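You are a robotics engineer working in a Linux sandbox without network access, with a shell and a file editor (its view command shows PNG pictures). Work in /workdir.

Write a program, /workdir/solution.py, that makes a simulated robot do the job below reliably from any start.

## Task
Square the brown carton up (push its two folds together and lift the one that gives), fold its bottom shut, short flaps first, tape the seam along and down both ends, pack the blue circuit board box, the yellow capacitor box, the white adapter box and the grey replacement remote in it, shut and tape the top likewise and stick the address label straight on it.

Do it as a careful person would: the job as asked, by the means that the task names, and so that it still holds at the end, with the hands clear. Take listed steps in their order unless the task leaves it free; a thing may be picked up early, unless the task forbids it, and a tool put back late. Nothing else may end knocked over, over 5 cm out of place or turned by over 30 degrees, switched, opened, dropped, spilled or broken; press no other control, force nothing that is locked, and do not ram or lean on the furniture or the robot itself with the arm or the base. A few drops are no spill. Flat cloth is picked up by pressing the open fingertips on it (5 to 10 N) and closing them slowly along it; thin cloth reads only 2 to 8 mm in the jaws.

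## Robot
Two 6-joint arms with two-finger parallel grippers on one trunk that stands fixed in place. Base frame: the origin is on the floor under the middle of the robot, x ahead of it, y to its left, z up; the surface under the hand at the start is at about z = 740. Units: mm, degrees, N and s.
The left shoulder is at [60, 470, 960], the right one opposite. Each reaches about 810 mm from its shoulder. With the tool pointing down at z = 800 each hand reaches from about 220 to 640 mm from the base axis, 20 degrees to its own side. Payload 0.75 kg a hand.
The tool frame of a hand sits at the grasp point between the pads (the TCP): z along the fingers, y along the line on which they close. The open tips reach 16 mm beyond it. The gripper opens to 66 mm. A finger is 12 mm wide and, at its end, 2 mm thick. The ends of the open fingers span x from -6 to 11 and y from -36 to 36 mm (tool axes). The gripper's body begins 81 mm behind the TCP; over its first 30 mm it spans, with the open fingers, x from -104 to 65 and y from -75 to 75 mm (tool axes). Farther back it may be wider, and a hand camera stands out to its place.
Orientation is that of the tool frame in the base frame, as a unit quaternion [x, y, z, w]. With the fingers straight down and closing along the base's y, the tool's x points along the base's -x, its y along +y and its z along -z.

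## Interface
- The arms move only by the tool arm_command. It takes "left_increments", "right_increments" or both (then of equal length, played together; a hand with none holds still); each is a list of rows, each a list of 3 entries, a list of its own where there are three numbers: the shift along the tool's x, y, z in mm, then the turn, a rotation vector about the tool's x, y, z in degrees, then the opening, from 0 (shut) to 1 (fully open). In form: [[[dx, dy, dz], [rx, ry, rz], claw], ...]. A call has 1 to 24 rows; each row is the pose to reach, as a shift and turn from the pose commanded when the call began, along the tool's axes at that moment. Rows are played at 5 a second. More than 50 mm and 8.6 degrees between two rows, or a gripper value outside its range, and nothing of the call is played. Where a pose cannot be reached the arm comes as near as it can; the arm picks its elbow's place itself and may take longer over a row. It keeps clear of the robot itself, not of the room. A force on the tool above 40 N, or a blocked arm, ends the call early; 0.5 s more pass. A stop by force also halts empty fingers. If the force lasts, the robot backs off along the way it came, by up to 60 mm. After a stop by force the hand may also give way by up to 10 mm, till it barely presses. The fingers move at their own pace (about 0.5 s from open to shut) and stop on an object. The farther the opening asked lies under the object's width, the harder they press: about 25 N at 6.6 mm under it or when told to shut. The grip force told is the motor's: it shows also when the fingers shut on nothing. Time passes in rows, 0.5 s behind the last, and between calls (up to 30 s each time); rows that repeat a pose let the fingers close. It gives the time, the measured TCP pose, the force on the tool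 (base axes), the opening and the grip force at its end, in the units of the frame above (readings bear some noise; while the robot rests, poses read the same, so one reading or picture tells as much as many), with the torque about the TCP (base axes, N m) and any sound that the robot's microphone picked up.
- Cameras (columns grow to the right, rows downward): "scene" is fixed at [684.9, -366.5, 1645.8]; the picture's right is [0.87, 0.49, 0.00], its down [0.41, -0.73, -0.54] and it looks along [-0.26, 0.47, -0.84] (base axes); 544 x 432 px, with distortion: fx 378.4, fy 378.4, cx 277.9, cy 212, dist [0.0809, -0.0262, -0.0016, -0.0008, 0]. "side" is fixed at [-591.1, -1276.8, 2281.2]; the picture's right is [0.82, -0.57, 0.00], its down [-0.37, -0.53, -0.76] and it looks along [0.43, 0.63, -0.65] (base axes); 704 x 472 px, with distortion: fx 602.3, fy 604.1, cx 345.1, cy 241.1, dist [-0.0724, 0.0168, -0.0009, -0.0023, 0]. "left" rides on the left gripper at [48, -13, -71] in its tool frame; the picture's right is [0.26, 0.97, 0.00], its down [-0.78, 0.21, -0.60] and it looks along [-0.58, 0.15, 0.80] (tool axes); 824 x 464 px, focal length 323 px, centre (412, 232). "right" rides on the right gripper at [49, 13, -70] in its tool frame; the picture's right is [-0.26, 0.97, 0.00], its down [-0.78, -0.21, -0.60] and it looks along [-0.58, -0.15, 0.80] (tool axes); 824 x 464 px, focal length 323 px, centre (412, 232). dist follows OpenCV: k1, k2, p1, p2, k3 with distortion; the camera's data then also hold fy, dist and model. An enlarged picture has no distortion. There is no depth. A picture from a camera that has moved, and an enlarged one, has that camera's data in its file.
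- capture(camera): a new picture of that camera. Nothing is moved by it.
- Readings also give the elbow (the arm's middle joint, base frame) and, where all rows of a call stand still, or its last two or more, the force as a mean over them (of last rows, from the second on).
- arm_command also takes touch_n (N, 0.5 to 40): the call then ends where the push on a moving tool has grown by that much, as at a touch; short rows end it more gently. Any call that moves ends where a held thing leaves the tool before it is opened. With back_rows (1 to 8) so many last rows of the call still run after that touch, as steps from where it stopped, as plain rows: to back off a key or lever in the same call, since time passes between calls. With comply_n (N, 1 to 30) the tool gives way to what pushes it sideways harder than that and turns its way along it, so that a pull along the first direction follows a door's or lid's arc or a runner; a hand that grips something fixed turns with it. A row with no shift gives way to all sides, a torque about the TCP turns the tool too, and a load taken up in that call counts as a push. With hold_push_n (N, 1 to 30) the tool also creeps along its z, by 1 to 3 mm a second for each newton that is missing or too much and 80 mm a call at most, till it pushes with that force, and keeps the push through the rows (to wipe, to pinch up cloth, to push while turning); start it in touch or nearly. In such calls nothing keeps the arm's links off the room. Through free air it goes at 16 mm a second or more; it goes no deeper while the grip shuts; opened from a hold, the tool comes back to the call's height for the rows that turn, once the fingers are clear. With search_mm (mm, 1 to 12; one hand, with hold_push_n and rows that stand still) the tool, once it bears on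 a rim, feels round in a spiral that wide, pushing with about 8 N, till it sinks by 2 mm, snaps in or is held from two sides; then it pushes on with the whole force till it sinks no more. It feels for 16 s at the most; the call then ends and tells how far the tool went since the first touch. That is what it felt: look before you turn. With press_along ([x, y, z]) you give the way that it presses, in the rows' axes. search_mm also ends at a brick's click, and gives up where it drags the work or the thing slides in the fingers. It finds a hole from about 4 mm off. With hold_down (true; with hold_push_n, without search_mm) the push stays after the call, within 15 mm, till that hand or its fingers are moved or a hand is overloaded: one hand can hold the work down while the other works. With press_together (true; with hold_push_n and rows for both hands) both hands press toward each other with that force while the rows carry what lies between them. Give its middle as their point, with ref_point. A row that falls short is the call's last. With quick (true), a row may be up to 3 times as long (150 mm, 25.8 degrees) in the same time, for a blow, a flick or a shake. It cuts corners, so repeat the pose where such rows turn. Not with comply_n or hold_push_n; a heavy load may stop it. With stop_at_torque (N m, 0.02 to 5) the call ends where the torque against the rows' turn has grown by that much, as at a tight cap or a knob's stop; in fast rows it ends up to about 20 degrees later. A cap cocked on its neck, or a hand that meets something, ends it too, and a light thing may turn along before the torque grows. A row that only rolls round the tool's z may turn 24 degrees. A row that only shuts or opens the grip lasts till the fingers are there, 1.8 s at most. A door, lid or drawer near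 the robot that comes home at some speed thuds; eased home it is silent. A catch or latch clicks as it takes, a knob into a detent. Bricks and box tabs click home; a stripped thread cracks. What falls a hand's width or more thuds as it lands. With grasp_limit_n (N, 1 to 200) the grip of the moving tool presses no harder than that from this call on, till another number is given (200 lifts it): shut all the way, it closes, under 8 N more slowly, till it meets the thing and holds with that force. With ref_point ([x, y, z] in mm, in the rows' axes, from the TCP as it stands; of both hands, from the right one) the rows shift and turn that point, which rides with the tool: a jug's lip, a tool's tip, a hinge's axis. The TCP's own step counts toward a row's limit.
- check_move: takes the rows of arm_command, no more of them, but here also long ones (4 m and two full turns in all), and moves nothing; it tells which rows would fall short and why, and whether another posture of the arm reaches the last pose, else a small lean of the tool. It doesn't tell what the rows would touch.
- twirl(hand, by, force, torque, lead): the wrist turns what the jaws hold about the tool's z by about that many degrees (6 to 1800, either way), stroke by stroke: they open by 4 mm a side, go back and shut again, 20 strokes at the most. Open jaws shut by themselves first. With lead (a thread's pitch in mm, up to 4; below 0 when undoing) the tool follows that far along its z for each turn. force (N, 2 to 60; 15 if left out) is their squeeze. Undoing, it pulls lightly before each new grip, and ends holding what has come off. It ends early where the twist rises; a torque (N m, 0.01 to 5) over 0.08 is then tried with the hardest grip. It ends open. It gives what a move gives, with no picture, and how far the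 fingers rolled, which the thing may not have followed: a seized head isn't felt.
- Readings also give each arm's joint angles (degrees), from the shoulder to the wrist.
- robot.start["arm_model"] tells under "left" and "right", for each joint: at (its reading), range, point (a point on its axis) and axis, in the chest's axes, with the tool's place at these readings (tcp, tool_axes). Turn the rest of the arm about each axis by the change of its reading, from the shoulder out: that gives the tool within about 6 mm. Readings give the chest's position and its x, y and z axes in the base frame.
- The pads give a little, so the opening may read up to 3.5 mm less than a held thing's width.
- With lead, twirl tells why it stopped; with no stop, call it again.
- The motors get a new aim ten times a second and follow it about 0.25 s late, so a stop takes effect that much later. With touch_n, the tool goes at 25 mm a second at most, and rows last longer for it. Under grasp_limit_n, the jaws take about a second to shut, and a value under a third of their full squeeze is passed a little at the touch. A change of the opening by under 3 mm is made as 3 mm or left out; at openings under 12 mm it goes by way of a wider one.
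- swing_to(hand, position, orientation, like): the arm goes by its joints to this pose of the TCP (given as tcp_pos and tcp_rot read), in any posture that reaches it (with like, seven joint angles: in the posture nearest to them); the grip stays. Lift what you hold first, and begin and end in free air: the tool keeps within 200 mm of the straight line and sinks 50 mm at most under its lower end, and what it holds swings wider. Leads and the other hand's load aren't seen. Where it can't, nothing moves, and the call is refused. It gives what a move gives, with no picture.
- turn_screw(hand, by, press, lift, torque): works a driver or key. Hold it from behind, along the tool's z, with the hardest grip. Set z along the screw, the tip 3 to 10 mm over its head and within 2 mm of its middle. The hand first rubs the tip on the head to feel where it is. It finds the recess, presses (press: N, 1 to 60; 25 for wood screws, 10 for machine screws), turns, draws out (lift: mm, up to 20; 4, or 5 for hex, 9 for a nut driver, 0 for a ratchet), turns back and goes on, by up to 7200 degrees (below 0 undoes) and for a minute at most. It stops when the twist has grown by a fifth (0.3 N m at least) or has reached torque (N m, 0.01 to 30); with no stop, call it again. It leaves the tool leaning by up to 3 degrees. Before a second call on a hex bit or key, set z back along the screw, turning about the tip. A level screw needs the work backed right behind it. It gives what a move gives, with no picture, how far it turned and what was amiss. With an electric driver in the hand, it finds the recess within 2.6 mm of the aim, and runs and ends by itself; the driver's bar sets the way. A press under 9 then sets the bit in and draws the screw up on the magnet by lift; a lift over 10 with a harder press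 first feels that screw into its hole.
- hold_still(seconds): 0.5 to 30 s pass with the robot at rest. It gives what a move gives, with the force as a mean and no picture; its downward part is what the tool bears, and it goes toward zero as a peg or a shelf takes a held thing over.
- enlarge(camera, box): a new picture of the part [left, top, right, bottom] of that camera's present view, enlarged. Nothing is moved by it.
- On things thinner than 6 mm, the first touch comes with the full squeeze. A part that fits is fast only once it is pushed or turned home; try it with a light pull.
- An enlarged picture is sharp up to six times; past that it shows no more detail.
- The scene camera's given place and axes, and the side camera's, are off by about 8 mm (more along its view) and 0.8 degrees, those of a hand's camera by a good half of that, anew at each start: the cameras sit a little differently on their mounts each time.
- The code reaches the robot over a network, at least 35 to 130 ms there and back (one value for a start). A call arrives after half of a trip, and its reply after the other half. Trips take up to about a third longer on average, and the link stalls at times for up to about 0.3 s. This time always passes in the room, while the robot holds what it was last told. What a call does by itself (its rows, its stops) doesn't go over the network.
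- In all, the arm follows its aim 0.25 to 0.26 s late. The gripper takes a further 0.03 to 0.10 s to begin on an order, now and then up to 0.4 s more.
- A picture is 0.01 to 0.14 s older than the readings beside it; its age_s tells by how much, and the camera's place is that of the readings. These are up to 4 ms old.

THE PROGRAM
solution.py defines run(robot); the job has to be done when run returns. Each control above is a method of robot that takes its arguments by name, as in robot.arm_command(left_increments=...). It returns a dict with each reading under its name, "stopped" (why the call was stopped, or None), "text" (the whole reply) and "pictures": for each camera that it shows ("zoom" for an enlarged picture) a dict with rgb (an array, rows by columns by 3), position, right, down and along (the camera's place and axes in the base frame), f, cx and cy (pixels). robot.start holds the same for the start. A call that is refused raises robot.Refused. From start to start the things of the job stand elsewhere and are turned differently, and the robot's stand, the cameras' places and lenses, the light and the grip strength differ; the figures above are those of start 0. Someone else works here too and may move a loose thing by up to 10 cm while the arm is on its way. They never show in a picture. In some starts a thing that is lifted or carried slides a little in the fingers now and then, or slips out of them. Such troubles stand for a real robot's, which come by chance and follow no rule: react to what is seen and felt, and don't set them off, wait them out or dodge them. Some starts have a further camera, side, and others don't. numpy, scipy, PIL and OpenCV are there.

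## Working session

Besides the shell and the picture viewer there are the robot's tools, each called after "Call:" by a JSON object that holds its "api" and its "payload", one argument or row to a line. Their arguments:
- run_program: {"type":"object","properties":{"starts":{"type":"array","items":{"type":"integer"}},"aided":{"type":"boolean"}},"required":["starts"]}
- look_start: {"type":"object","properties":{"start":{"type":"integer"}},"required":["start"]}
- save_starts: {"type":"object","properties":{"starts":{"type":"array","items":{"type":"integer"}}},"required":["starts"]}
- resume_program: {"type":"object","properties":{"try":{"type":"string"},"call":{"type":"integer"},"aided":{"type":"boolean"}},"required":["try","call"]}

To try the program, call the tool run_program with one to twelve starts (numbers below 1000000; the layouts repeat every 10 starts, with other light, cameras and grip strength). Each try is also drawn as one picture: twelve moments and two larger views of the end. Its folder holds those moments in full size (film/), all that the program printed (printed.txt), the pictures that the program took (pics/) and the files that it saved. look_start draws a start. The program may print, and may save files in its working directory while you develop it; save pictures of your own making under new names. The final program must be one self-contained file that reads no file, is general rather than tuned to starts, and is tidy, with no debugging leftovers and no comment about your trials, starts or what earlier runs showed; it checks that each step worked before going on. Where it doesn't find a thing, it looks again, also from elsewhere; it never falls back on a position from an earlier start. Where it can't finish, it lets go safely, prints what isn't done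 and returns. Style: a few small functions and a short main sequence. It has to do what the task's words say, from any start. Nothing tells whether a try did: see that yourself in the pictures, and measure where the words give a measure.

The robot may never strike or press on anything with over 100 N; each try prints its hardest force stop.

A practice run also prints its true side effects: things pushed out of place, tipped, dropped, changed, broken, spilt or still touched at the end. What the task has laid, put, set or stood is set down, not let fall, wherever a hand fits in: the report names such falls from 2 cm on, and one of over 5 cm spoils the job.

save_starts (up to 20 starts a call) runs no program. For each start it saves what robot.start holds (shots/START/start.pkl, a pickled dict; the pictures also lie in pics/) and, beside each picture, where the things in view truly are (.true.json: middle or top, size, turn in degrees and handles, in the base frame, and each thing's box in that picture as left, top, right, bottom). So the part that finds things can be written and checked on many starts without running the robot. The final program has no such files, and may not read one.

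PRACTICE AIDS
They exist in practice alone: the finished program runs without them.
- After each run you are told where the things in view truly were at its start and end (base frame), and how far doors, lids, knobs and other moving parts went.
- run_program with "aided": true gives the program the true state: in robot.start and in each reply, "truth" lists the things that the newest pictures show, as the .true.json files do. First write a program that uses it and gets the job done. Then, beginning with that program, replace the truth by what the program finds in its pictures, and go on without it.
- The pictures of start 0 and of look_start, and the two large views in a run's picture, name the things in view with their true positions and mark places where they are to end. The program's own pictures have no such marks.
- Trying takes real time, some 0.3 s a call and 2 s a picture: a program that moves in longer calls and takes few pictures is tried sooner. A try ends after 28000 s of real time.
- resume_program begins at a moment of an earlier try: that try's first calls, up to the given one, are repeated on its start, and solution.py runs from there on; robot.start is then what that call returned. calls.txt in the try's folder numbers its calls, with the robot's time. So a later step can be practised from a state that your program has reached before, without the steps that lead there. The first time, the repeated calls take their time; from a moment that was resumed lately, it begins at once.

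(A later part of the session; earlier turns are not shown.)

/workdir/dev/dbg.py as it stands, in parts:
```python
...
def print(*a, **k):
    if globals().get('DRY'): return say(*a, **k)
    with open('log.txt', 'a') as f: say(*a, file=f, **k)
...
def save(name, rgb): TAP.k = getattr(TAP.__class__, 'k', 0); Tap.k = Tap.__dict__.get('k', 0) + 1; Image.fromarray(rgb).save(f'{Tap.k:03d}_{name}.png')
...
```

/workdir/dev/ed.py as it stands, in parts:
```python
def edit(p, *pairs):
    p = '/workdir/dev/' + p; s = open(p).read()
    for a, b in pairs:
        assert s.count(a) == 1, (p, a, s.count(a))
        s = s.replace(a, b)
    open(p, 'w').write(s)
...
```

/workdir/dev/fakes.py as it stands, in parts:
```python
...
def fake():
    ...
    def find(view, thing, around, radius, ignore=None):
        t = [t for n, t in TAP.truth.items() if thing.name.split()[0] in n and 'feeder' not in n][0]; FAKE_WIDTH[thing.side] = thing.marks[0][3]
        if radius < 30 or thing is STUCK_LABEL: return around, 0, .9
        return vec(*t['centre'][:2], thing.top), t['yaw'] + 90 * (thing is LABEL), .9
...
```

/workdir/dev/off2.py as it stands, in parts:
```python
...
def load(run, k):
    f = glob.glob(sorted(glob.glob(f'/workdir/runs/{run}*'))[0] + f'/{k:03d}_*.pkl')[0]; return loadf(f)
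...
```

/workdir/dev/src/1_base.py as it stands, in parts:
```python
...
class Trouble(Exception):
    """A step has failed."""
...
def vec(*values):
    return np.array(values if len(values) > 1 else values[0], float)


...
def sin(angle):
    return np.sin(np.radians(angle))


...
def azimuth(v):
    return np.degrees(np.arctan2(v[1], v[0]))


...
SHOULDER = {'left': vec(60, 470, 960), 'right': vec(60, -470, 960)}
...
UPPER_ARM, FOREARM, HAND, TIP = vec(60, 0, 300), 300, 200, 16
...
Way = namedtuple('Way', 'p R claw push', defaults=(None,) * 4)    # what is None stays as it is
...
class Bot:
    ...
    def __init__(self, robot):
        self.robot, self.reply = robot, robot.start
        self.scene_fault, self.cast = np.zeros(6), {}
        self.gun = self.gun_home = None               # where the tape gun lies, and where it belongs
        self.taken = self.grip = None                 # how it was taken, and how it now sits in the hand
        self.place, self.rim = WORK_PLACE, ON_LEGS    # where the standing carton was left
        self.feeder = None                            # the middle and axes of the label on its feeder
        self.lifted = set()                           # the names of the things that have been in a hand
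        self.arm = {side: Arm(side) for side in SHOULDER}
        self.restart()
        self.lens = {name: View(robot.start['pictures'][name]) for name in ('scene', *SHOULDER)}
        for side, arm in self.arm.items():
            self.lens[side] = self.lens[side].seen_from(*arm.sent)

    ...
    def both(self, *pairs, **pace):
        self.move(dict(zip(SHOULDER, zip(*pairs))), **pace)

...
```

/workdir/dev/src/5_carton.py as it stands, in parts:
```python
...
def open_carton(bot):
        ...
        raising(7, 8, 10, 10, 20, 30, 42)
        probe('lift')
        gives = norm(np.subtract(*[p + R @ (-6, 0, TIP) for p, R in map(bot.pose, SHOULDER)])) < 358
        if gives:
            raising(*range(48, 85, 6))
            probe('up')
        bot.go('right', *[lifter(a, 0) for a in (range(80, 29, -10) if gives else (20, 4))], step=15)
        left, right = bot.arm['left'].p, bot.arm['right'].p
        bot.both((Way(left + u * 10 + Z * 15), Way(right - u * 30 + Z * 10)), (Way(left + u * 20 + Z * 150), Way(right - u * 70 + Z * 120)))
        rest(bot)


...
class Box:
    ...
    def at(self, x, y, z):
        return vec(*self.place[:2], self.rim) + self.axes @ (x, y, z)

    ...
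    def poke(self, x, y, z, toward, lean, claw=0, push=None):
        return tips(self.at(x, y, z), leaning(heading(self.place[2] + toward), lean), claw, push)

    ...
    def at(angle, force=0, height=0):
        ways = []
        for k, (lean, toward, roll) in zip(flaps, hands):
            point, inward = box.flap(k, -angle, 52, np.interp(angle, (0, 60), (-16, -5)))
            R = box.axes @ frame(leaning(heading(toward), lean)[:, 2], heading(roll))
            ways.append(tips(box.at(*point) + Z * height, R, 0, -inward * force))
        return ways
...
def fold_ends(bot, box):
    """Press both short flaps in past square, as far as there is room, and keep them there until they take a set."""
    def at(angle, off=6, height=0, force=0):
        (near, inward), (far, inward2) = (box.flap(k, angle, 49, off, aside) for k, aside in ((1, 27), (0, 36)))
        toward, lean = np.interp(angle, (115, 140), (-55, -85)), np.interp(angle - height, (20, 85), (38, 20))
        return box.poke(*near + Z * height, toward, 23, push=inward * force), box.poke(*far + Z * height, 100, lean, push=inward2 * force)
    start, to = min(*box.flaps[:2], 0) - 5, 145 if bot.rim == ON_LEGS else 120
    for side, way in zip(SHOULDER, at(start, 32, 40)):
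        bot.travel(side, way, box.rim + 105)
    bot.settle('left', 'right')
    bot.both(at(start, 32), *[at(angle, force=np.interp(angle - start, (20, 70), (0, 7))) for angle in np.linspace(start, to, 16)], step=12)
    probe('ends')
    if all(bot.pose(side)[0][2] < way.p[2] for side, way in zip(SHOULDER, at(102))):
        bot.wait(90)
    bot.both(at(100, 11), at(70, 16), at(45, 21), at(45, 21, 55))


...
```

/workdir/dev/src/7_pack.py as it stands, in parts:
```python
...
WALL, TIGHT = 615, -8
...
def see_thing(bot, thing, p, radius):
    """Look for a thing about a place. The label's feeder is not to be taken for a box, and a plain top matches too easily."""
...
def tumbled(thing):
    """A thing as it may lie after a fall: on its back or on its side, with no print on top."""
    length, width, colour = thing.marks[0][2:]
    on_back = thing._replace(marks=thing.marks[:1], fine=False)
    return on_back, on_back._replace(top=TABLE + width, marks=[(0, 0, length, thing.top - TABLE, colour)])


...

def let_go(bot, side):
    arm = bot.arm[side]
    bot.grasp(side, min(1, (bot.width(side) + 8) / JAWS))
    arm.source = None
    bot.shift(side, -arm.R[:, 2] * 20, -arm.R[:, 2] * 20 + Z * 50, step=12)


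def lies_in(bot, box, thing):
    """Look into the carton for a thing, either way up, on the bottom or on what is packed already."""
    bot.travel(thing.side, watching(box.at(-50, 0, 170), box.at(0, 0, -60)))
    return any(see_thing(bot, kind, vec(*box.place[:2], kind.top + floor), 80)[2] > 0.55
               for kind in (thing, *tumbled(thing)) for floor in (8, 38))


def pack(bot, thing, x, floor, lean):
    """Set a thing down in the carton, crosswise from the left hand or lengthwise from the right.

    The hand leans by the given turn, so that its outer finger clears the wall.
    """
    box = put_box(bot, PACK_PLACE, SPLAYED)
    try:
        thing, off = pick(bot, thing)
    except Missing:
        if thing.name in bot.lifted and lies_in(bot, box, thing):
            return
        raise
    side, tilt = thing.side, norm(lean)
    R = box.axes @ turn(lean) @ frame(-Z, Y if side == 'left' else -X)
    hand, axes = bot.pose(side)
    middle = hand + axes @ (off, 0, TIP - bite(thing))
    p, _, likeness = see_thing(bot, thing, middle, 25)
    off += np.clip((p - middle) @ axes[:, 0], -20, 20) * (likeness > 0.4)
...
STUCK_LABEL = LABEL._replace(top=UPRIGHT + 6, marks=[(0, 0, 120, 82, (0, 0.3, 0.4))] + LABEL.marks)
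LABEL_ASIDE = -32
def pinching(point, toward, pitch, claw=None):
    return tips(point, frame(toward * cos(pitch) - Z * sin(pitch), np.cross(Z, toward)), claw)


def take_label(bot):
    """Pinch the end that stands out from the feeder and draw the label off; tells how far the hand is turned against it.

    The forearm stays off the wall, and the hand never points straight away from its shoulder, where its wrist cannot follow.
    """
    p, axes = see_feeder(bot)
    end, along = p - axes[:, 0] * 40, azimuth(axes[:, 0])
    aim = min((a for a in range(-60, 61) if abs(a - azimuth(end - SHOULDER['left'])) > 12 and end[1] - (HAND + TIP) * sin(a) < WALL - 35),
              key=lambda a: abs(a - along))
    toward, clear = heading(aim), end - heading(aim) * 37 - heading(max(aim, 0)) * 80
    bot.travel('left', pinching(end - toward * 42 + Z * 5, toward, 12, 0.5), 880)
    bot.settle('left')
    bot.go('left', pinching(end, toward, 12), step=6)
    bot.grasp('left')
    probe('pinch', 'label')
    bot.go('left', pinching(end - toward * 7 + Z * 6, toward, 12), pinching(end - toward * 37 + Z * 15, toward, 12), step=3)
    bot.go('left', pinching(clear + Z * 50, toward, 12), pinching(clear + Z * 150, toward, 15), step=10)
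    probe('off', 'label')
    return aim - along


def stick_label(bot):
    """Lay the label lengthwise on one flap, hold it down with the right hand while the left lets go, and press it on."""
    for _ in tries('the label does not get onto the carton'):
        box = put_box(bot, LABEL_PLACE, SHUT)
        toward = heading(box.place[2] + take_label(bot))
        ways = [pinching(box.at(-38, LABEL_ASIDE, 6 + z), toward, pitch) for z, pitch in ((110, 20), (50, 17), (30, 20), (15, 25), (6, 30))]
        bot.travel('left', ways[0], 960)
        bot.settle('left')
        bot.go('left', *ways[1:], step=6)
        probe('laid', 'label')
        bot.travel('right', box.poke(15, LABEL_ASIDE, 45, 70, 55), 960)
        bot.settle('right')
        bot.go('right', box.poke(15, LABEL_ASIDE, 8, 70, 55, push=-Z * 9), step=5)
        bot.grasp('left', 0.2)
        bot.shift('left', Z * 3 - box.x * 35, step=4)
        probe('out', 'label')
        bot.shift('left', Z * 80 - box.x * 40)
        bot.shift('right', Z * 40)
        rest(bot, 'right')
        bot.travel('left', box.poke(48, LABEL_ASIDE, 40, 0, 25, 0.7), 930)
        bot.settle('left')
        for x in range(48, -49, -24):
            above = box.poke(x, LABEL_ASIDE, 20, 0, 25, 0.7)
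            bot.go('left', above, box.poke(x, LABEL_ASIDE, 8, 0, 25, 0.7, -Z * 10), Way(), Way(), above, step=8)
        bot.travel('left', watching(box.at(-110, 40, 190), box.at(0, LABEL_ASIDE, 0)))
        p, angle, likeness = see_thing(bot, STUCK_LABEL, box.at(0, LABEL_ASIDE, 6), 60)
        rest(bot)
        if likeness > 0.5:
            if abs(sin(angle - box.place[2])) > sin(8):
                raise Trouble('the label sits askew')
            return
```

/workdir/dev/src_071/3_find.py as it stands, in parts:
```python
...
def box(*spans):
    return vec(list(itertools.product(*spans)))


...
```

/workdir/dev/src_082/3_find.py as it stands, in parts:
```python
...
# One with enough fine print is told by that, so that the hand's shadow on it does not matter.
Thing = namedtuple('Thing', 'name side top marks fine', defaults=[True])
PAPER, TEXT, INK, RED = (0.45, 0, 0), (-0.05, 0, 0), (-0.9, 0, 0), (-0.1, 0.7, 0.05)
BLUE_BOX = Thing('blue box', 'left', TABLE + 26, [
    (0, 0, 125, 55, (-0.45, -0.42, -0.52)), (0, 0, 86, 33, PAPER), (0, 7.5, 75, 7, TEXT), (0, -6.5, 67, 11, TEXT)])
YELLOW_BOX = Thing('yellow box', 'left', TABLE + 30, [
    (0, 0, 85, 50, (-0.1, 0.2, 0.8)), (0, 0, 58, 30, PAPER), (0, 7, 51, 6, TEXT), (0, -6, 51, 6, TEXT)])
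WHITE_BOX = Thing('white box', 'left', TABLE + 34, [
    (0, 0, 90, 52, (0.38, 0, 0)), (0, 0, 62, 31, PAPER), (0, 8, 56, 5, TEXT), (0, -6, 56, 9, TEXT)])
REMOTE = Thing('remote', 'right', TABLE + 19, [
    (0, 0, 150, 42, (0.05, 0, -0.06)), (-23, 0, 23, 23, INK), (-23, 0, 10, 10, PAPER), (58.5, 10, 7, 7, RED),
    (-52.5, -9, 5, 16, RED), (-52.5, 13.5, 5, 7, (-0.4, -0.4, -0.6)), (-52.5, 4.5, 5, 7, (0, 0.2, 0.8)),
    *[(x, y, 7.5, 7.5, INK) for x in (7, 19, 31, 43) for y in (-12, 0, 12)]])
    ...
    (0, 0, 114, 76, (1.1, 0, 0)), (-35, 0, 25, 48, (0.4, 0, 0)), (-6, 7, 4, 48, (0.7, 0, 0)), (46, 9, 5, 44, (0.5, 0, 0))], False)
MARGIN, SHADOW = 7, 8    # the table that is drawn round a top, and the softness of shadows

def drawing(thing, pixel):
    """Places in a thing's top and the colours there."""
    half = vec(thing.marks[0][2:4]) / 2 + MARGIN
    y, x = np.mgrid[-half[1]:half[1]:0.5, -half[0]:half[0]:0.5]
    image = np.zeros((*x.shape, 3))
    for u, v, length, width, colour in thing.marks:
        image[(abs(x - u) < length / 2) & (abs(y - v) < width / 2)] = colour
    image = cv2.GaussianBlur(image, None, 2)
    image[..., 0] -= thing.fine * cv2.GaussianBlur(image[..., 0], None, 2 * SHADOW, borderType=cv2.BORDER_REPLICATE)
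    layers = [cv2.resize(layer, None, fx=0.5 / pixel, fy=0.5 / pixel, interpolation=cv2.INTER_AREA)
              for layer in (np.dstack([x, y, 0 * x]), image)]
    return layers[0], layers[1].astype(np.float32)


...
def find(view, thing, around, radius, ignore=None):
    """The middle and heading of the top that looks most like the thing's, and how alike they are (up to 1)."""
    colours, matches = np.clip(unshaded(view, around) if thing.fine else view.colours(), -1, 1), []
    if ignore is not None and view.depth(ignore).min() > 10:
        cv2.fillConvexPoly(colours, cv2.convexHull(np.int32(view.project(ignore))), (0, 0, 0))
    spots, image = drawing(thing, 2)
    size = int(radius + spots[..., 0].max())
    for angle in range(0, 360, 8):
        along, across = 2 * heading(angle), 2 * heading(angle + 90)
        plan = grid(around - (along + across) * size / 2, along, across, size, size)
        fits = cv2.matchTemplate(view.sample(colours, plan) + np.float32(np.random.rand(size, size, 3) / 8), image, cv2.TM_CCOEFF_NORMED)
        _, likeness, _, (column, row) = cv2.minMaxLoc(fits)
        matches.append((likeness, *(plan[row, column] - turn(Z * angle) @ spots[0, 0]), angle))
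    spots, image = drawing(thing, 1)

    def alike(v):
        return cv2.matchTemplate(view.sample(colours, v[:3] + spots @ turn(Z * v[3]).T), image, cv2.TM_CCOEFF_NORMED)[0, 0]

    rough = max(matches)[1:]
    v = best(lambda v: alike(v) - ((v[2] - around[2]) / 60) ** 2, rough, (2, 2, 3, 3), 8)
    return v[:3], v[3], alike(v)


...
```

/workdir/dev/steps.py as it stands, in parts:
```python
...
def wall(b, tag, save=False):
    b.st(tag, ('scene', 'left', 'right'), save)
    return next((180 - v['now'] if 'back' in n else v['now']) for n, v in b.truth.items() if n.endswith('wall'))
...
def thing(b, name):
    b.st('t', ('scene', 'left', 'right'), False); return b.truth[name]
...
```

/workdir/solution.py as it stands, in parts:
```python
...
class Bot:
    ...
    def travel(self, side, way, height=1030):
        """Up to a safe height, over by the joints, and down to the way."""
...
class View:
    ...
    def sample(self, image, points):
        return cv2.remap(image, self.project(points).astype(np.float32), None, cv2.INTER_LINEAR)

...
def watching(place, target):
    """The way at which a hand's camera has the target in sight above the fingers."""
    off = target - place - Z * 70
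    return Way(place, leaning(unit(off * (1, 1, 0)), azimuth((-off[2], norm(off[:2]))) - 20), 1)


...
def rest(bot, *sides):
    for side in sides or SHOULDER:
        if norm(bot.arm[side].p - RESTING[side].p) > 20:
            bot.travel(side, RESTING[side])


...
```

View /tmp/sheet1.png

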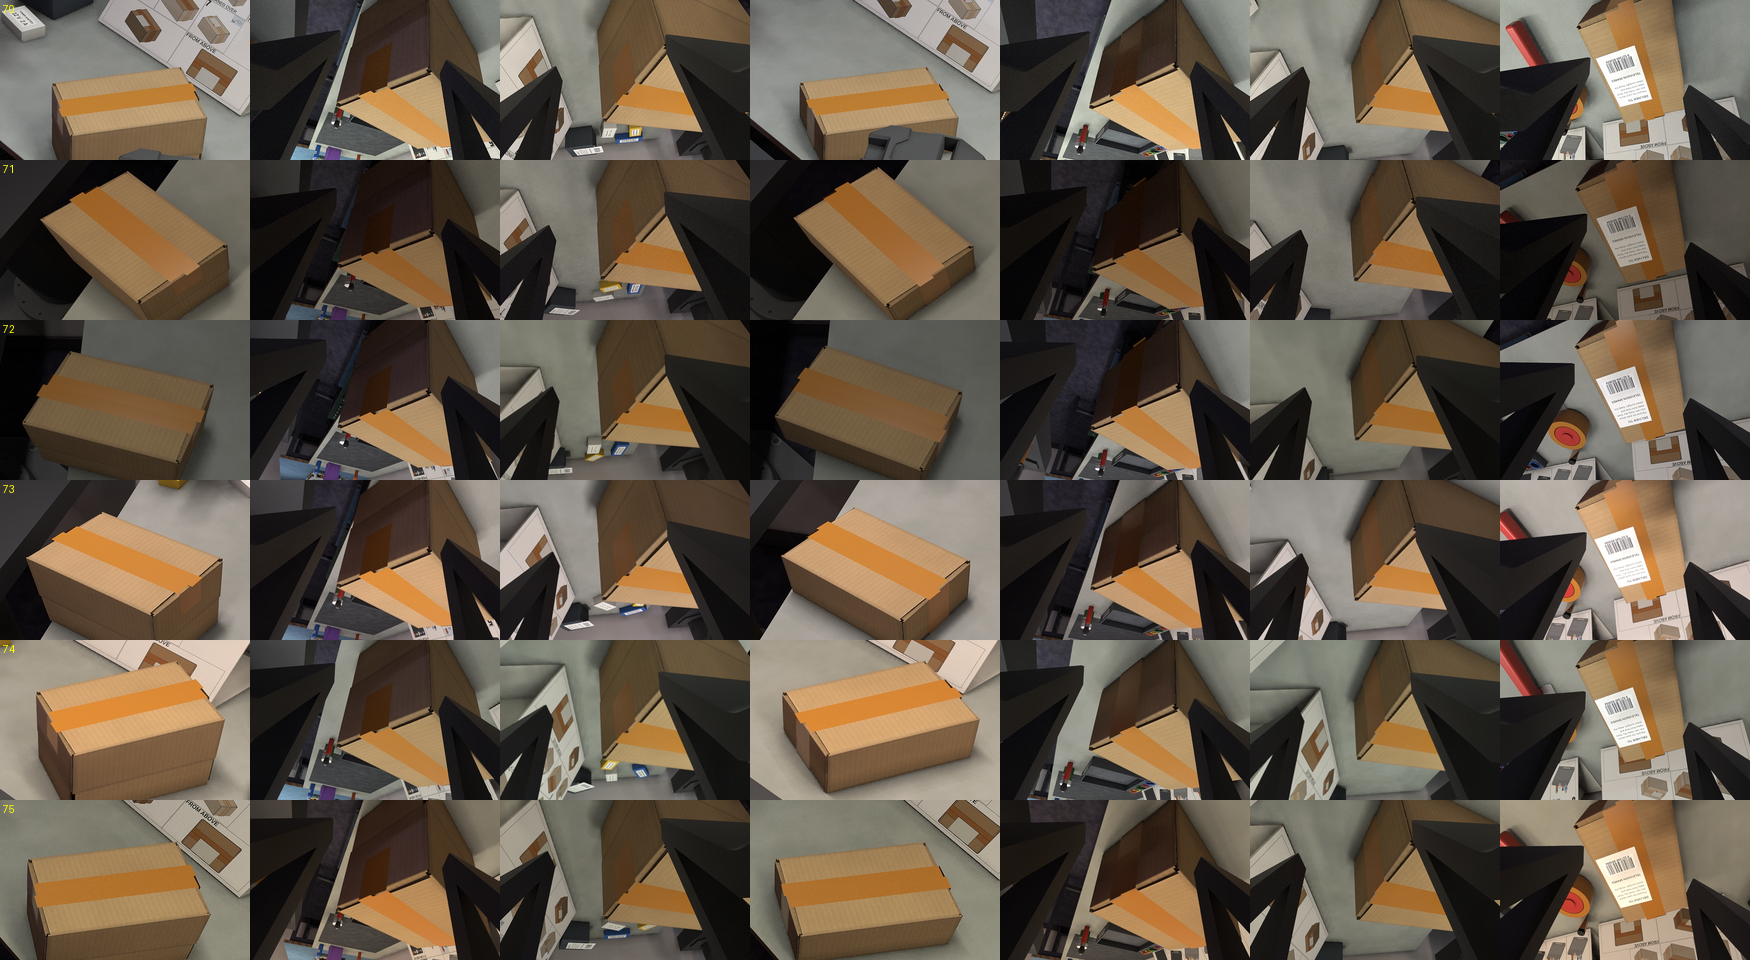

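View /tmp/sheet2.png

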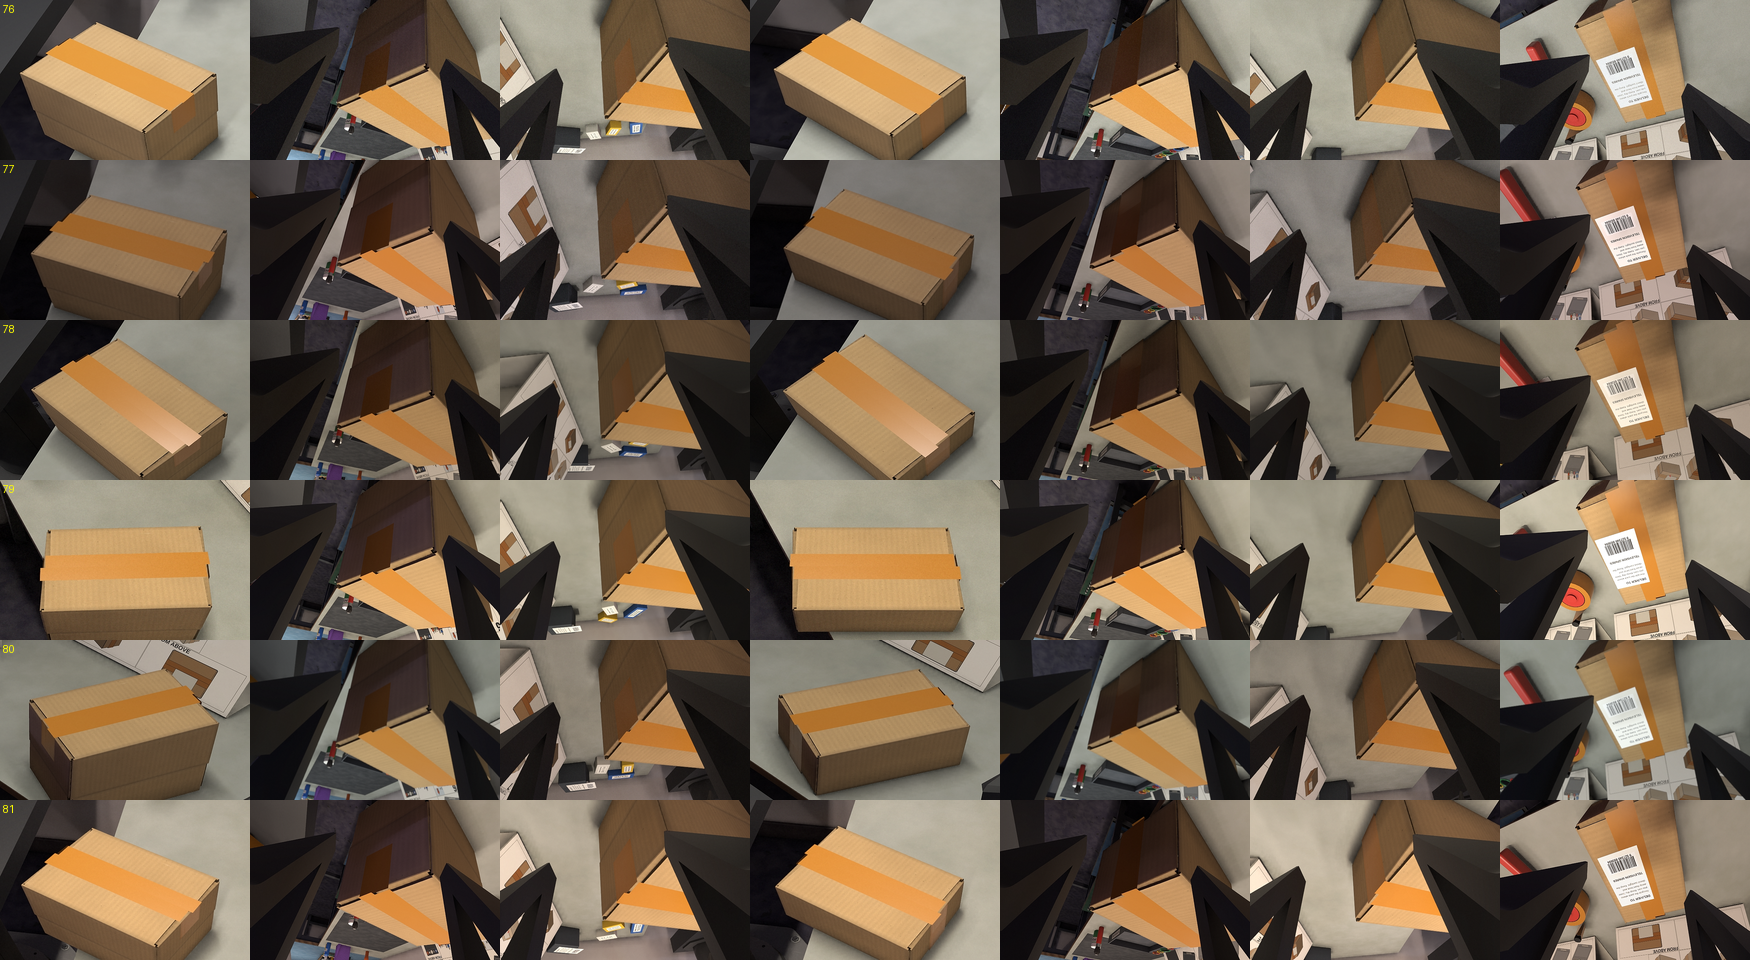

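```bash
cd /workdir; grep -H "_r80 " runs/0[678]*/log.txt | cut -c6-150 | head -40; ls runs/082_start36 | grep -i "blue\|yellow\|white\|remote" | grep pkl | tr '\n' ' '
```

```text
073_start37/log.txt:154 2264s white box_r80 [417.2 -29.4 780.4 224.1] q0.53 1 | white [547 375 766]y-143.0t90
073_start37/log.txt:155 2264s white box_r80 [410.7 -20.  808.5 224.1] q0.46 1 | white [547 375 766]y-143.0t90
073_start37/log.txt:156 2264s white box_r80 [416.3 -29.5 781.9 224.4] q0.68 1 | white [547 375 766]y-143.0t90
075_start33/log.txt:154 1555s white box_r80 [301.1  33.1 779.1  73.6] q0.54 1 | white [496 416 757]y-49.0t0
075_start33/log.txt:155 1555s white box_r80 [303.7  38.3 807.8  72.5] q0.50 1 | white [496 416 757]y-49.0t0
075_start33/log.txt:156 1555s white box_r80 [300.5  34.6 779.6  73.5] q0.78 1 | white [496 416 757]y-49.0t0
075_start34/log.txt:175 1680s white box_r80 [304.6  32.3 780.6  74.8] q0.60 1 | white [491 510 757]y-87.0t0
075_start37/log.txt:160 1725s white box_r80 [301.6  33.9 779.6  71.4] q0.50 1 | white [535 427 757]y-117.0t0
075_start37/log.txt:161 1725s white box_r80 [317.6  61.6 814.1  64.7] q0.52 1 | white [535 427 757]y-117.0t0
075_start37/log.txt:162 1725s white box_r80 [301.3  34.1 780.1  71.6] q0.72 1 | white [535 427 757]y-117.0t0
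075_start37/log.txt:163 1725s white box_r80 [317.4  62.1 814.9  64.7] q0.71 1 | white [535 427 757]y-117.0t0
075_start37/log.txt:164 1725s white box_r80 [296.9  39.7 801.1 253.3] q0.69 1 | white [535 427 757]y-117.0t0
075_start37/log.txt:165 1725s white box_r80 [299.4  43.4 828.6  72.3] q0.68 1 | white [535 427 757]y-117.0t0
075_start37/log.txt:238 2149s white box_r80 [301.8  34.  780.1  71.6] q0.51 1 | white [535 427 757]y-117.0t0
075_start37/log.txt:239 2149s white box_r80 [317.6  61.6 814.4  64.8] q0.51 1 | white [535 427 757]y-117.0t0
075_start37/log.txt:240 2149s white box_r80 [301.6  34.2 780.   71.6] q0.73 1 | white [535 427 757]y-117.0t0
075_start37/log.txt:241 2149s white box_r80 [317.2  61.7 815.6  64.9] q0.71 1 | white [535 427 757]y-117.0t0
075_start37/log.txt:242 2149s white box_r80 [297.2  39.5 801.6  73.5] q0.68 1 | white [535 427 757]y-117.0t0
075_start37/log.txt:243 2149s white box_r80 [299.8  43.3 828.9  72.1] q0.69 1 | white [535 427 757]y-117.0t0
075_start37/log.txt:319 2584s white box_r80 [301.7  34.2 779.9  71.6] q0.51 1 | white [535 427 757]y-117.0t0
075_start37/log.txt:320 2584s white box_r80 [317.4  61.8 814.4  64.8] q0.51 1 | white [535 427 757]y-117.0t0
075_start37/log.txt:321 2584s white box_r80 [301.6  34.5 780.6  71.7] q0.73 1 | white [535 427 757]y-117.0t0
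075_start37/log.txt:322 2584s white box_r80 [317.7  61.9 815.3  64.8] q0.71 1 | white [535 427 757]y-117.0t0
075_start37/log.txt:323 2584s white box_r80 [297.4  39.7 801.2 253.4] q0.70 1 | white [535 427 757]y-117.0t0
075_start37/log.txt:324 2584s white box_r80 [300.2  43.4 829.   72. ] q0.69 1 | white [535 427 757]y-117.0t0
075_start37/log.txt:398 3016s white box_r80 [301.5  34.3 780.2  71.4] q0.50 1 | white [535 427 757]y-117.0t0
075_start37/log.txt:399 3016s white box_r80 [317.2  61.9 814.2  64.9] q0.51 1 | white [535 427 757]y-117.0t0
075_start37/log.txt:400 3016s white box_r80 [301.2  34.3 780.2  71.5] q0.72 1 | white [535 427 757]y-117.0t0
075_start37/log.txt:401 3016s white box_r80 [317.1  61.9 815.5  64.9] q0.71 1 | white [535 427 757]y-117.0t0
075_start37/log.txt:402 3016s white box_r80 [297.2  40.  801.5  73.4] q0.68 1 | white [535 427 757]y-117.0t0
075_start37/log.txt:403 3016s white box_r80 [299.8  43.5 828.7  71.9] q0.68 1 | white [535 427 757]y-117.0t0
066_blue box_r200.pkl 067_blue box_r200.pkl 068_blue box_r200.pkl 069_blue box_r110.pkl 070_blue box_r110.pkl 071_blue box_r110.pkl 073_blue box_r25.pkl 076_yellow box_r200.pkl 077_yellow box_r200.pkl 078_yellow box_r200.pkl 079_yellow box_r110.pkl 080_yellow box_r110.pkl 081_yellow box_r110.pkl 083_yellow box_r25.pkl 086_white box_r200.pkl 087_white box_r200.pkl 088_white box_r200.pkl 089_white box_r110.pkl 090_white box_r110.pkl 091_white box_r110.pkl 093_white box_r25.pkl 096_remote_r200.pkl 097_remote_r200.pkl 098_remote_r200.pkl 099_remote_r110.pkl 100_remote_r110.pkl 101_remote_r110.pkl 103_remote_r25.pkl 
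```

```bash
cd /workdir; cat > /tmp/l.py <<'E'
exec(open('/workdir/dev/off2.py').read())
for run,k in (('073_start37',154),('075_start33',154),('075_start34',175),('075_start37',160)):
    tag,v,views,truth=load(run,k); view=views[0]
    out=[]
    for kind in (WHITE_BOX,*tumbled(WHITE_BOX)):
        for floor in (8,38):
            p,a,q=find(view,kind,vec(388,26,kind.top+floor),80); out.append(f'{p[:2].round()} {q-0.22*(len(kind.marks)==1):.2f}')
    print(run,*out)
E
python3 /tmp/l.py; python3 - <<'E'
from PIL import Image; import glob
fs=[glob.glob(f'/workdir/runs/{r}/{k}_*.jpg')[0] for r,k in (('073_start37',156),('075_start33',156),('075_start34',175),('075_start37',162))]
o=Image.new('RGB',(1400,800))
for i,f in enumerate(fs): o.paste(Image.open(f).resize((700,400)),(i%2*700,i//2*400))
o.save('/tmp/m.png')
E
grep -n "left the\|RAISE" runs/075_start37/log.txt | cut -c1-160 | head
```

```text
073_start37 [381.  30.] 0.42 [372.  30.] 0.34 [417. -29.] 0.46 [411. -19.] 0.44 [378.  23.] 0.49 [367.  24.] 0.52
075_start33 [301.  32.] 0.37 [304.  37.] 0.35 [301.  33.] 0.56 [304.  37.] 0.51 [296.  38.] 0.48 [299.  42.] 0.48
075_start34 [304.  31.] 0.38 [307.  35.] 0.38 [305.  33.] 0.62 [307.  36.] 0.58 [299.  37.] 0.49 [302.  40.] 0.50
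075_start37 [301.  33.] 0.36 [304.  38.] 0.32 [301.  34.] 0.50 [318.  62.] 0.49 [297.  40.] 0.47 [300.  43.] 0.47
180:RAISE the white box is nowhere to be had ['_run_module_as_main', '_run_code', 'pack', 'pick', 'sightings']
261:RAISE the white box is nowhere to be had ['_run_module_as_main', '_run_code', 'pack', 'pick', 'sightings']
345:RAISE the white box is nowhere to be had ['_run_module_as_main', '_run_code', 'pack', 'pick', 'sightings']
427:RAISE the white box is nowhere to be had ['_run_module_as_main', '_run_code', 'pack', 'pick', 'sightings']
437:RAISE given up ['_run_module_as_main', '_run_code']
```

View /tmp/m.png

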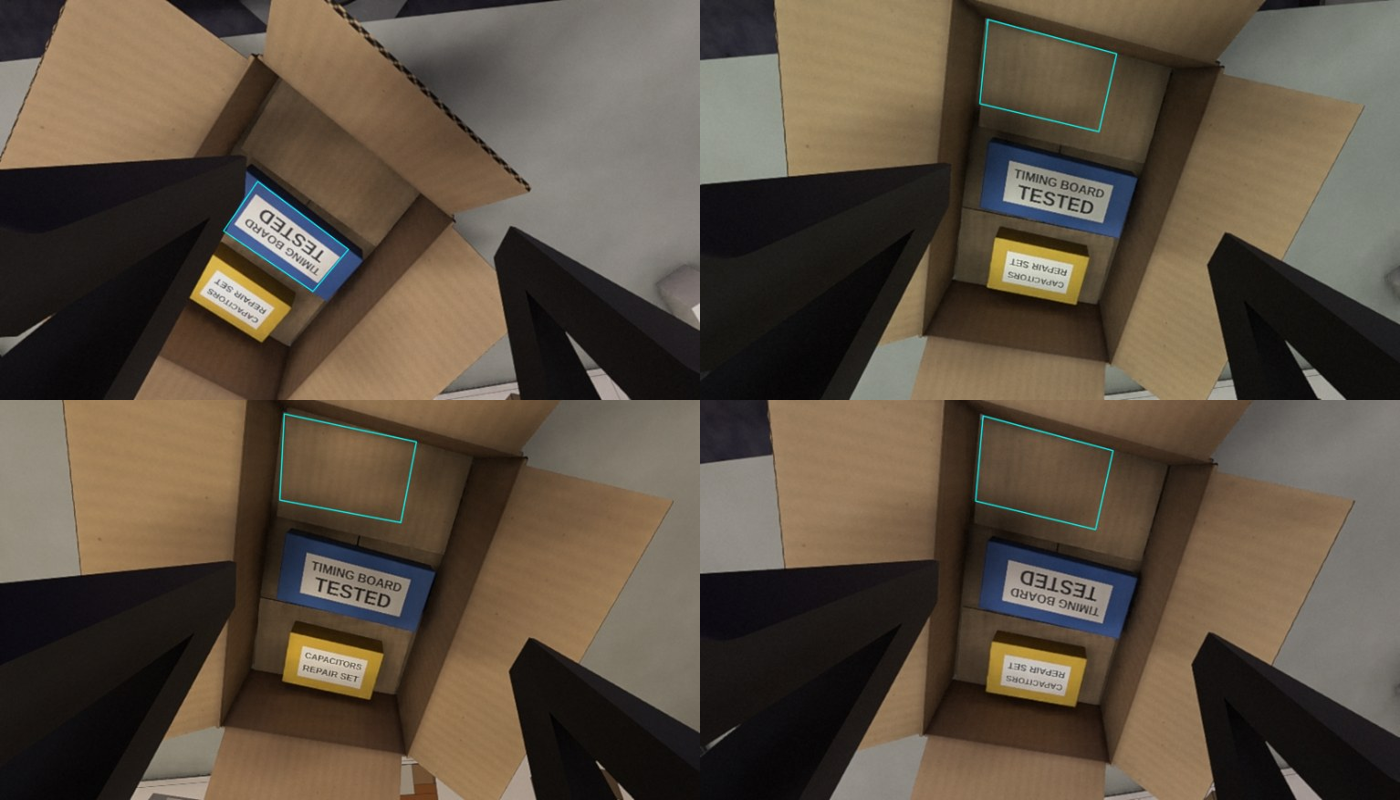

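```bash
cd /workdir/dev; cp -r src src_084; cat > /tmp/e.py <<'E'
exec(open('/workdir/dev/ed.py').read())
edit('src/3_find.py',
("""Thing = namedtuple('Thing', 'name side top marks fine', defaults=[True])
PAPER, TEXT, INK, RED = (0.45, 0, 0), (-0.05, 0, 0), (-0.9, 0, 0), (-0.1, 0.7, 0.05)
""","""Thing = namedtuple('Thing', 'name side top marks fine ground', defaults=[True, (0, 0, 0)])
PAPER, TEXT, INK, RED, CARD = (0.45, 0, 0), (-0.05, 0, 0), (-0.9, 0, 0), (-0.1, 0.7, 0.05), (-0.2, 0.3, 0.4)
"""),
("# the table that is drawn round a top","# the ground that is drawn round a top"),
("    image = np.zeros((*x.shape, 3))\n","    image = np.full((*x.shape, 3), thing.ground, float)\n"))
E
python3 /tmp/e.py; cat > /tmp/l.py <<'E'
exec(open('/workdir/dev/off2.py').read())
import time
for run,k in (('073_start37',154),('075_start33',154),('075_start34',175),('075_start37',160)):
    tag,v,views,truth=load(run,k); view=views[0]
    for g in ((0,0,0),CARD):
        out=[]
        for th in (BLUE_BOX,YELLOW_BOX,WHITE_BOX,REMOTE):
            out.append(th.name[:3])
            for kind in (th,*tumbled(th)):
                out.append('%.2f'%max(find(view,kind._replace(ground=g),vec(388,26,kind.top+floor),80)[2]-0.22*(len(kind.marks)==1) for floor in (8,38)))
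        print(run,g,*out)
E
time python3 /tmp/l.py
```

```text
073_start37 (0, 0, 0) blu 0.45 0.11 0.18 yel 0.42 0.14 0.30 whi 0.42 0.46 0.52 rem 0.20 0.14 0.08
073_start37 (-0.2, 0.3, 0.4) blu 0.49 0.05 0.13 yel 0.39 0.13 0.25 whi 0.42 0.43 0.32 rem 0.27 0.10 0.13
075_start33 (0, 0, 0) blu 0.69 0.16 0.15 yel 0.48 0.14 0.28 whi 0.37 0.56 0.48 rem 0.27 0.18 0.22
075_start33 (-0.2, 0.3, 0.4) blu 0.74 0.16 0.14 yel 0.63 0.08 0.28 whi 0.39 0.44 0.38 rem 0.27 0.16 0.27
075_start34 (0, 0, 0) blu 0.68 0.15 0.15 yel 0.49 0.16 0.29 whi 0.38 0.62 0.50 rem 0.23 0.17 0.19
075_start34 (-0.2, 0.3, 0.4) blu 0.74 0.18 0.16 yel 0.66 0.10 0.28 whi 0.39 0.45 0.36 rem 0.26 0.13 0.20
075_start37 (0, 0, 0) blu 0.68 0.18 0.17 yel 0.47 0.15 0.29 whi 0.36 0.50 0.47 rem 0.26 0.17 0.21
075_start37 (-0.2, 0.3, 0.4) blu 0.73 0.16 0.14 yel 0.64 0.09 0.28 whi 0.39 0.37 0.35 rem 0.25 0.14 0.24
real	4m53.521s
user	4m52.729s
sys	0m0.583s
```

```bash
cd /workdir/dev; cat > /tmp/e.py <<'E'
exec(open('/workdir/dev/ed.py').read())
edit('src/7_pack.py',
("see_thing(bot, kind, vec(*box.place[:2], kind.top + floor), 80)[2] > 0.55","see_thing(bot, kind._replace(ground=CARD), vec(*box.place[:2], kind.top + floor), 80)[2] > 0.52"),
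("""    The hand leans by the given turn, so that its outer finger clears the wall.
""","""    The hand leans by the given turn, so that its outer finger clears the wall. A thing that is not on the bench
    counts as packed if it has been set down in the carton, or has slipped from the hand and is seen there.
"""),
("        if thing.name in bot.lifted and lies_in(bot, box, thing):","        if thing.name in bot.packed or (thing.name in bot.lifted and lies_in(bot, box, thing)):"),
("""    let_go(bot, side)
    rest(bot)


# ---""","""    let_go(bot, side)
    bot.packed.add(thing.name)
    if not lies_in(bot, box, thing):
        raise Trouble(f'the {thing.name} is not seen in the carton')
    rest(bot)


# ---"""))
edit('src/1_base.py',
("        self.lifted = set()                           # the names of the things that have been in a hand",
 "        self.lifted, self.packed = set(), set()       # the names of the things picked up, and of those set down"))
# shorter lines
edit('src/3_find.py',
("""        fits = cv2.matchTemplate(view.sample(colours, plan) + np.float32(np.random.rand(size, size, 3) / 8), image, cv2.TM_CCOEFF_NORMED)
""","""        grain = np.float32(np.random.rand(size, size, 3) / 8)    # so that a blank patch matches nothing
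        fits = cv2.matchTemplate(view.sample(colours, plan) + grain, image, cv2.TM_CCOEFF_NORMED)
"""))
edit('src/5_carton.py',
("""        bot.both((Way(left + u * 10 + Z * 15), Way(right - u * 30 + Z * 10)), (Way(left + u * 20 + Z * 150), Way(right - u * 70 + Z * 120)))
""","""        bot.both((Way(left + u * 10 + Z * 15), Way(right - u * 30 + Z * 10)),
                 (Way(left + u * 20 + Z * 150), Way(right - u * 70 + Z * 120)))
"""),
("""        return box.poke(*near + Z * height, toward, 23, push=inward * force), box.poke(*far + Z * height, 100, lean, push=inward2 * force)
""","""        return (box.poke(*near + Z * height, toward, 23, push=inward * force),
                box.poke(*far + Z * height, 100, lean, push=inward2 * force))
"""),
("""    bot.both(at(start, 32), *[at(angle, force=np.interp(angle - start, (20, 70), (0, 7))) for angle in np.linspace(start, to, 16)], step=12)
""","""    bot.both(at(start, 32), *[at(angle, force=np.interp(angle - start, (20, 70), (0, 7)))
                              for angle in np.linspace(start, to, 16)], step=12)
"""))
edit('src/7_pack.py',
("""    aim = min((a for a in range(-60, 61) if abs(a - azimuth(end - SHOULDER['left'])) > 12 and end[1] - (HAND + TIP) * sin(a) < WALL - 35),
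              key=lambda a: abs(a - along))
""","""    aims = [a for a in range(-60, 61) if abs(a - azimuth(end - SHOULDER['left'])) > 12 and end[1] - (HAND + TIP) * sin(a) < WALL - 35]
    aim = min(aims, key=lambda a: abs(a - along))
"""),
("""        ways = [pinching(box.at(-38, LABEL_ASIDE, 6 + z), toward, pitch) for z, pitch in ((110, 20), (50, 17), (30, 20), (15, 25), (6, 30))]
""","""        ways = [pinching(box.at(-38, LABEL_ASIDE, 6 + z), toward, pitch)
                for z, pitch in ((110, 20), (50, 17), (30, 20), (15, 25), (6, 30))]
"""),
("        p, angle, likeness = see_thing(bot, STUCK_LABEL","        _, angle, likeness = see_thing(bot, STUCK_LABEL"))
E
python3 /tmp/e.py; ./mk2.py x2.py; ./dry2.py 3 | cut -c1-200; ./dry2.py 6 | cut -c1-200; ./final.py | grep -v idle; diff final_084.py ../solution.py | grep -c '^[<>]'
```

```text
left pack:1496 lies_in:1461 p=[ 341.   43. 1012.] reach 595 low 1088 q=[ 54.  43.  33.   6. 112.  36.]
left pack:1498 rest:500 p=[ 329.   60. 1021.] reach 580 low 1097 q=[ 54.  36.  45.   6. 108.  36.]
right pack:1496 lies_in:1461 p=[ 341.   43. 1012.] reach 642 low 1088 q=[ 58.  56.  11.  11. 115.  82.]
right pack:1498 rest:500 p=[ 324.   17. 1018.] reach 616 low 1094 q=[ 58.  54.  11.  11. 116.  83.]
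 dry done 529 calls 1287 s
left pack:1496 lies_in:1461 p=[ 341.   43. 1012.] reach 595 low 1088 q=[ 54.  43.  33.   6. 112.  36.]
left pack:1498 rest:500 p=[ 329.   60. 1021.] reach 580 low 1097 q=[ 54.  36.  45.   6. 108.  36.]
right pack:1496 lies_in:1461 p=[ 341.   43. 1012.] reach 642 low 1088 q=[ 58.  56.  11.  11. 115.  82.]
right pack:1498 rest:500 p=[ 324.   17. 1018.] reach 616 low 1094 q=[ 58.  54.  11.  11. 116.  83.]
 dry done 535 calls 1313 s
unused: ['run']
UNDEFINED x top
UNDEFINED y top
UNDEFINED lean top
1593 lines; longest 135
41
```

```bash
cd /workdir/dev; cat > /tmp/e.py <<'E'
exec(open('/workdir/dev/ed.py').read())
edit('src/7_pack.py',
("""    bot.travel(thing.side, watching(box.at(-50, 0, 170), box.at(0, 0, -60)))
    return any(see_thing(bot, kind._replace(ground=CARD),""","""    rest(bot, 'right')
    bot.travel('left', watching(box.at(-60, 8, 155), box.at(0, 0, -60)))
    return any(see_thing(bot, kind._replace(side='left', ground=CARD),"""))
E
python3 /tmp/e.py; sed -i "s/FAKE_WIDTH\[thing.side\] = thing.marks\[0\]\[3\]/FAKE_WIDTH[thing.side] = thing.marks[0][3]/" fakes.py; ./mk2.py x2.py; ./dry2.py 3 | cut -c1-200; ./final.py | grep -v "idle\|UNDEF"; sed -n '/^def lies_in/,/^# -----/p' ../solution.py
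```

```text
 dry done 526 calls 1292 s
unused: ['run']
1594 lines; longest 135
def lies_in(bot, box, thing):
    """Look into the carton for a thing, either way up, on the bottom or on what is packed already."""
    rest(bot, 'right')
    bot.travel('left', watching(box.at(-60, 8, 155), box.at(0, 0, -60)))
    return any(see_thing(bot, kind._replace(side='left', ground=CARD), vec(*box.place[:2], kind.top + floor), 80)[2] > 0.52
               for kind in (thing, *tumbled(thing)) for floor in (8, 38))


def pack(bot, thing, x, floor, lean):
    """Set a thing down in the carton, crosswise from the left hand or lengthwise from the right.

    The hand leans by the given turn, so that its outer finger clears the wall. A thing that is not on the bench
    counts as packed if it has been set down in the carton, or has slipped from the hand and is seen there.
    """
    box = put_box(bot, PACK_PLACE, SPLAYED)
    try:
        thing, off = pick(bot, thing)
    except Missing:
        if thing.name in bot.packed or (thing.name in bot.lifted and lies_in(bot, box, thing)):
            return
        raise
    side, tilt = thing.side, norm(lean)
    R = box.axes @ turn(lean) @ frame(-Z, Y if side == 'left' else -X)
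    hand, axes = bot.pose(side)
    middle = hand + axes @ (off, 0, TIP - bite(thing))
    p, _, likeness = see_thing(bot, thing, middle, 25)
    off += np.clip((p - middle) @ axes[:, 0], -20, 20) * (likeness > 0.4)
    room = max(0, 120 - thing.marks[0][2]) / 2
    height = floor + (thing.top - TABLE - bite(thing)) * cos(tilt) + thing.marks[0][3] / 2 * sin(tilt)
    way = tips(box.at(x, -10 * (side == 'right'), height + TABLE - UPRIGHT) - R[:, 0] * (off - np.clip(off, -room, room)), R)
    bot.travel(side, lifted(way, 116 - floor), 960)
    bot.settle(side)
    if not holds(bot, thing):
        raise Trouble(f'the {thing.name} has left the hand')
    if lower(bot, side, way, 105 - floor) > 38:
        raise Trouble(f'the {thing.name} has caught on its way into the carton')
    let_go(bot, side)
    bot.packed.add(thing.name)
    if not lies_in(bot, box, thing):
        raise Trouble(f'the {thing.name} is not seen in the carton')
    rest(bot)


# ---------------------------------------------------------------- label
```

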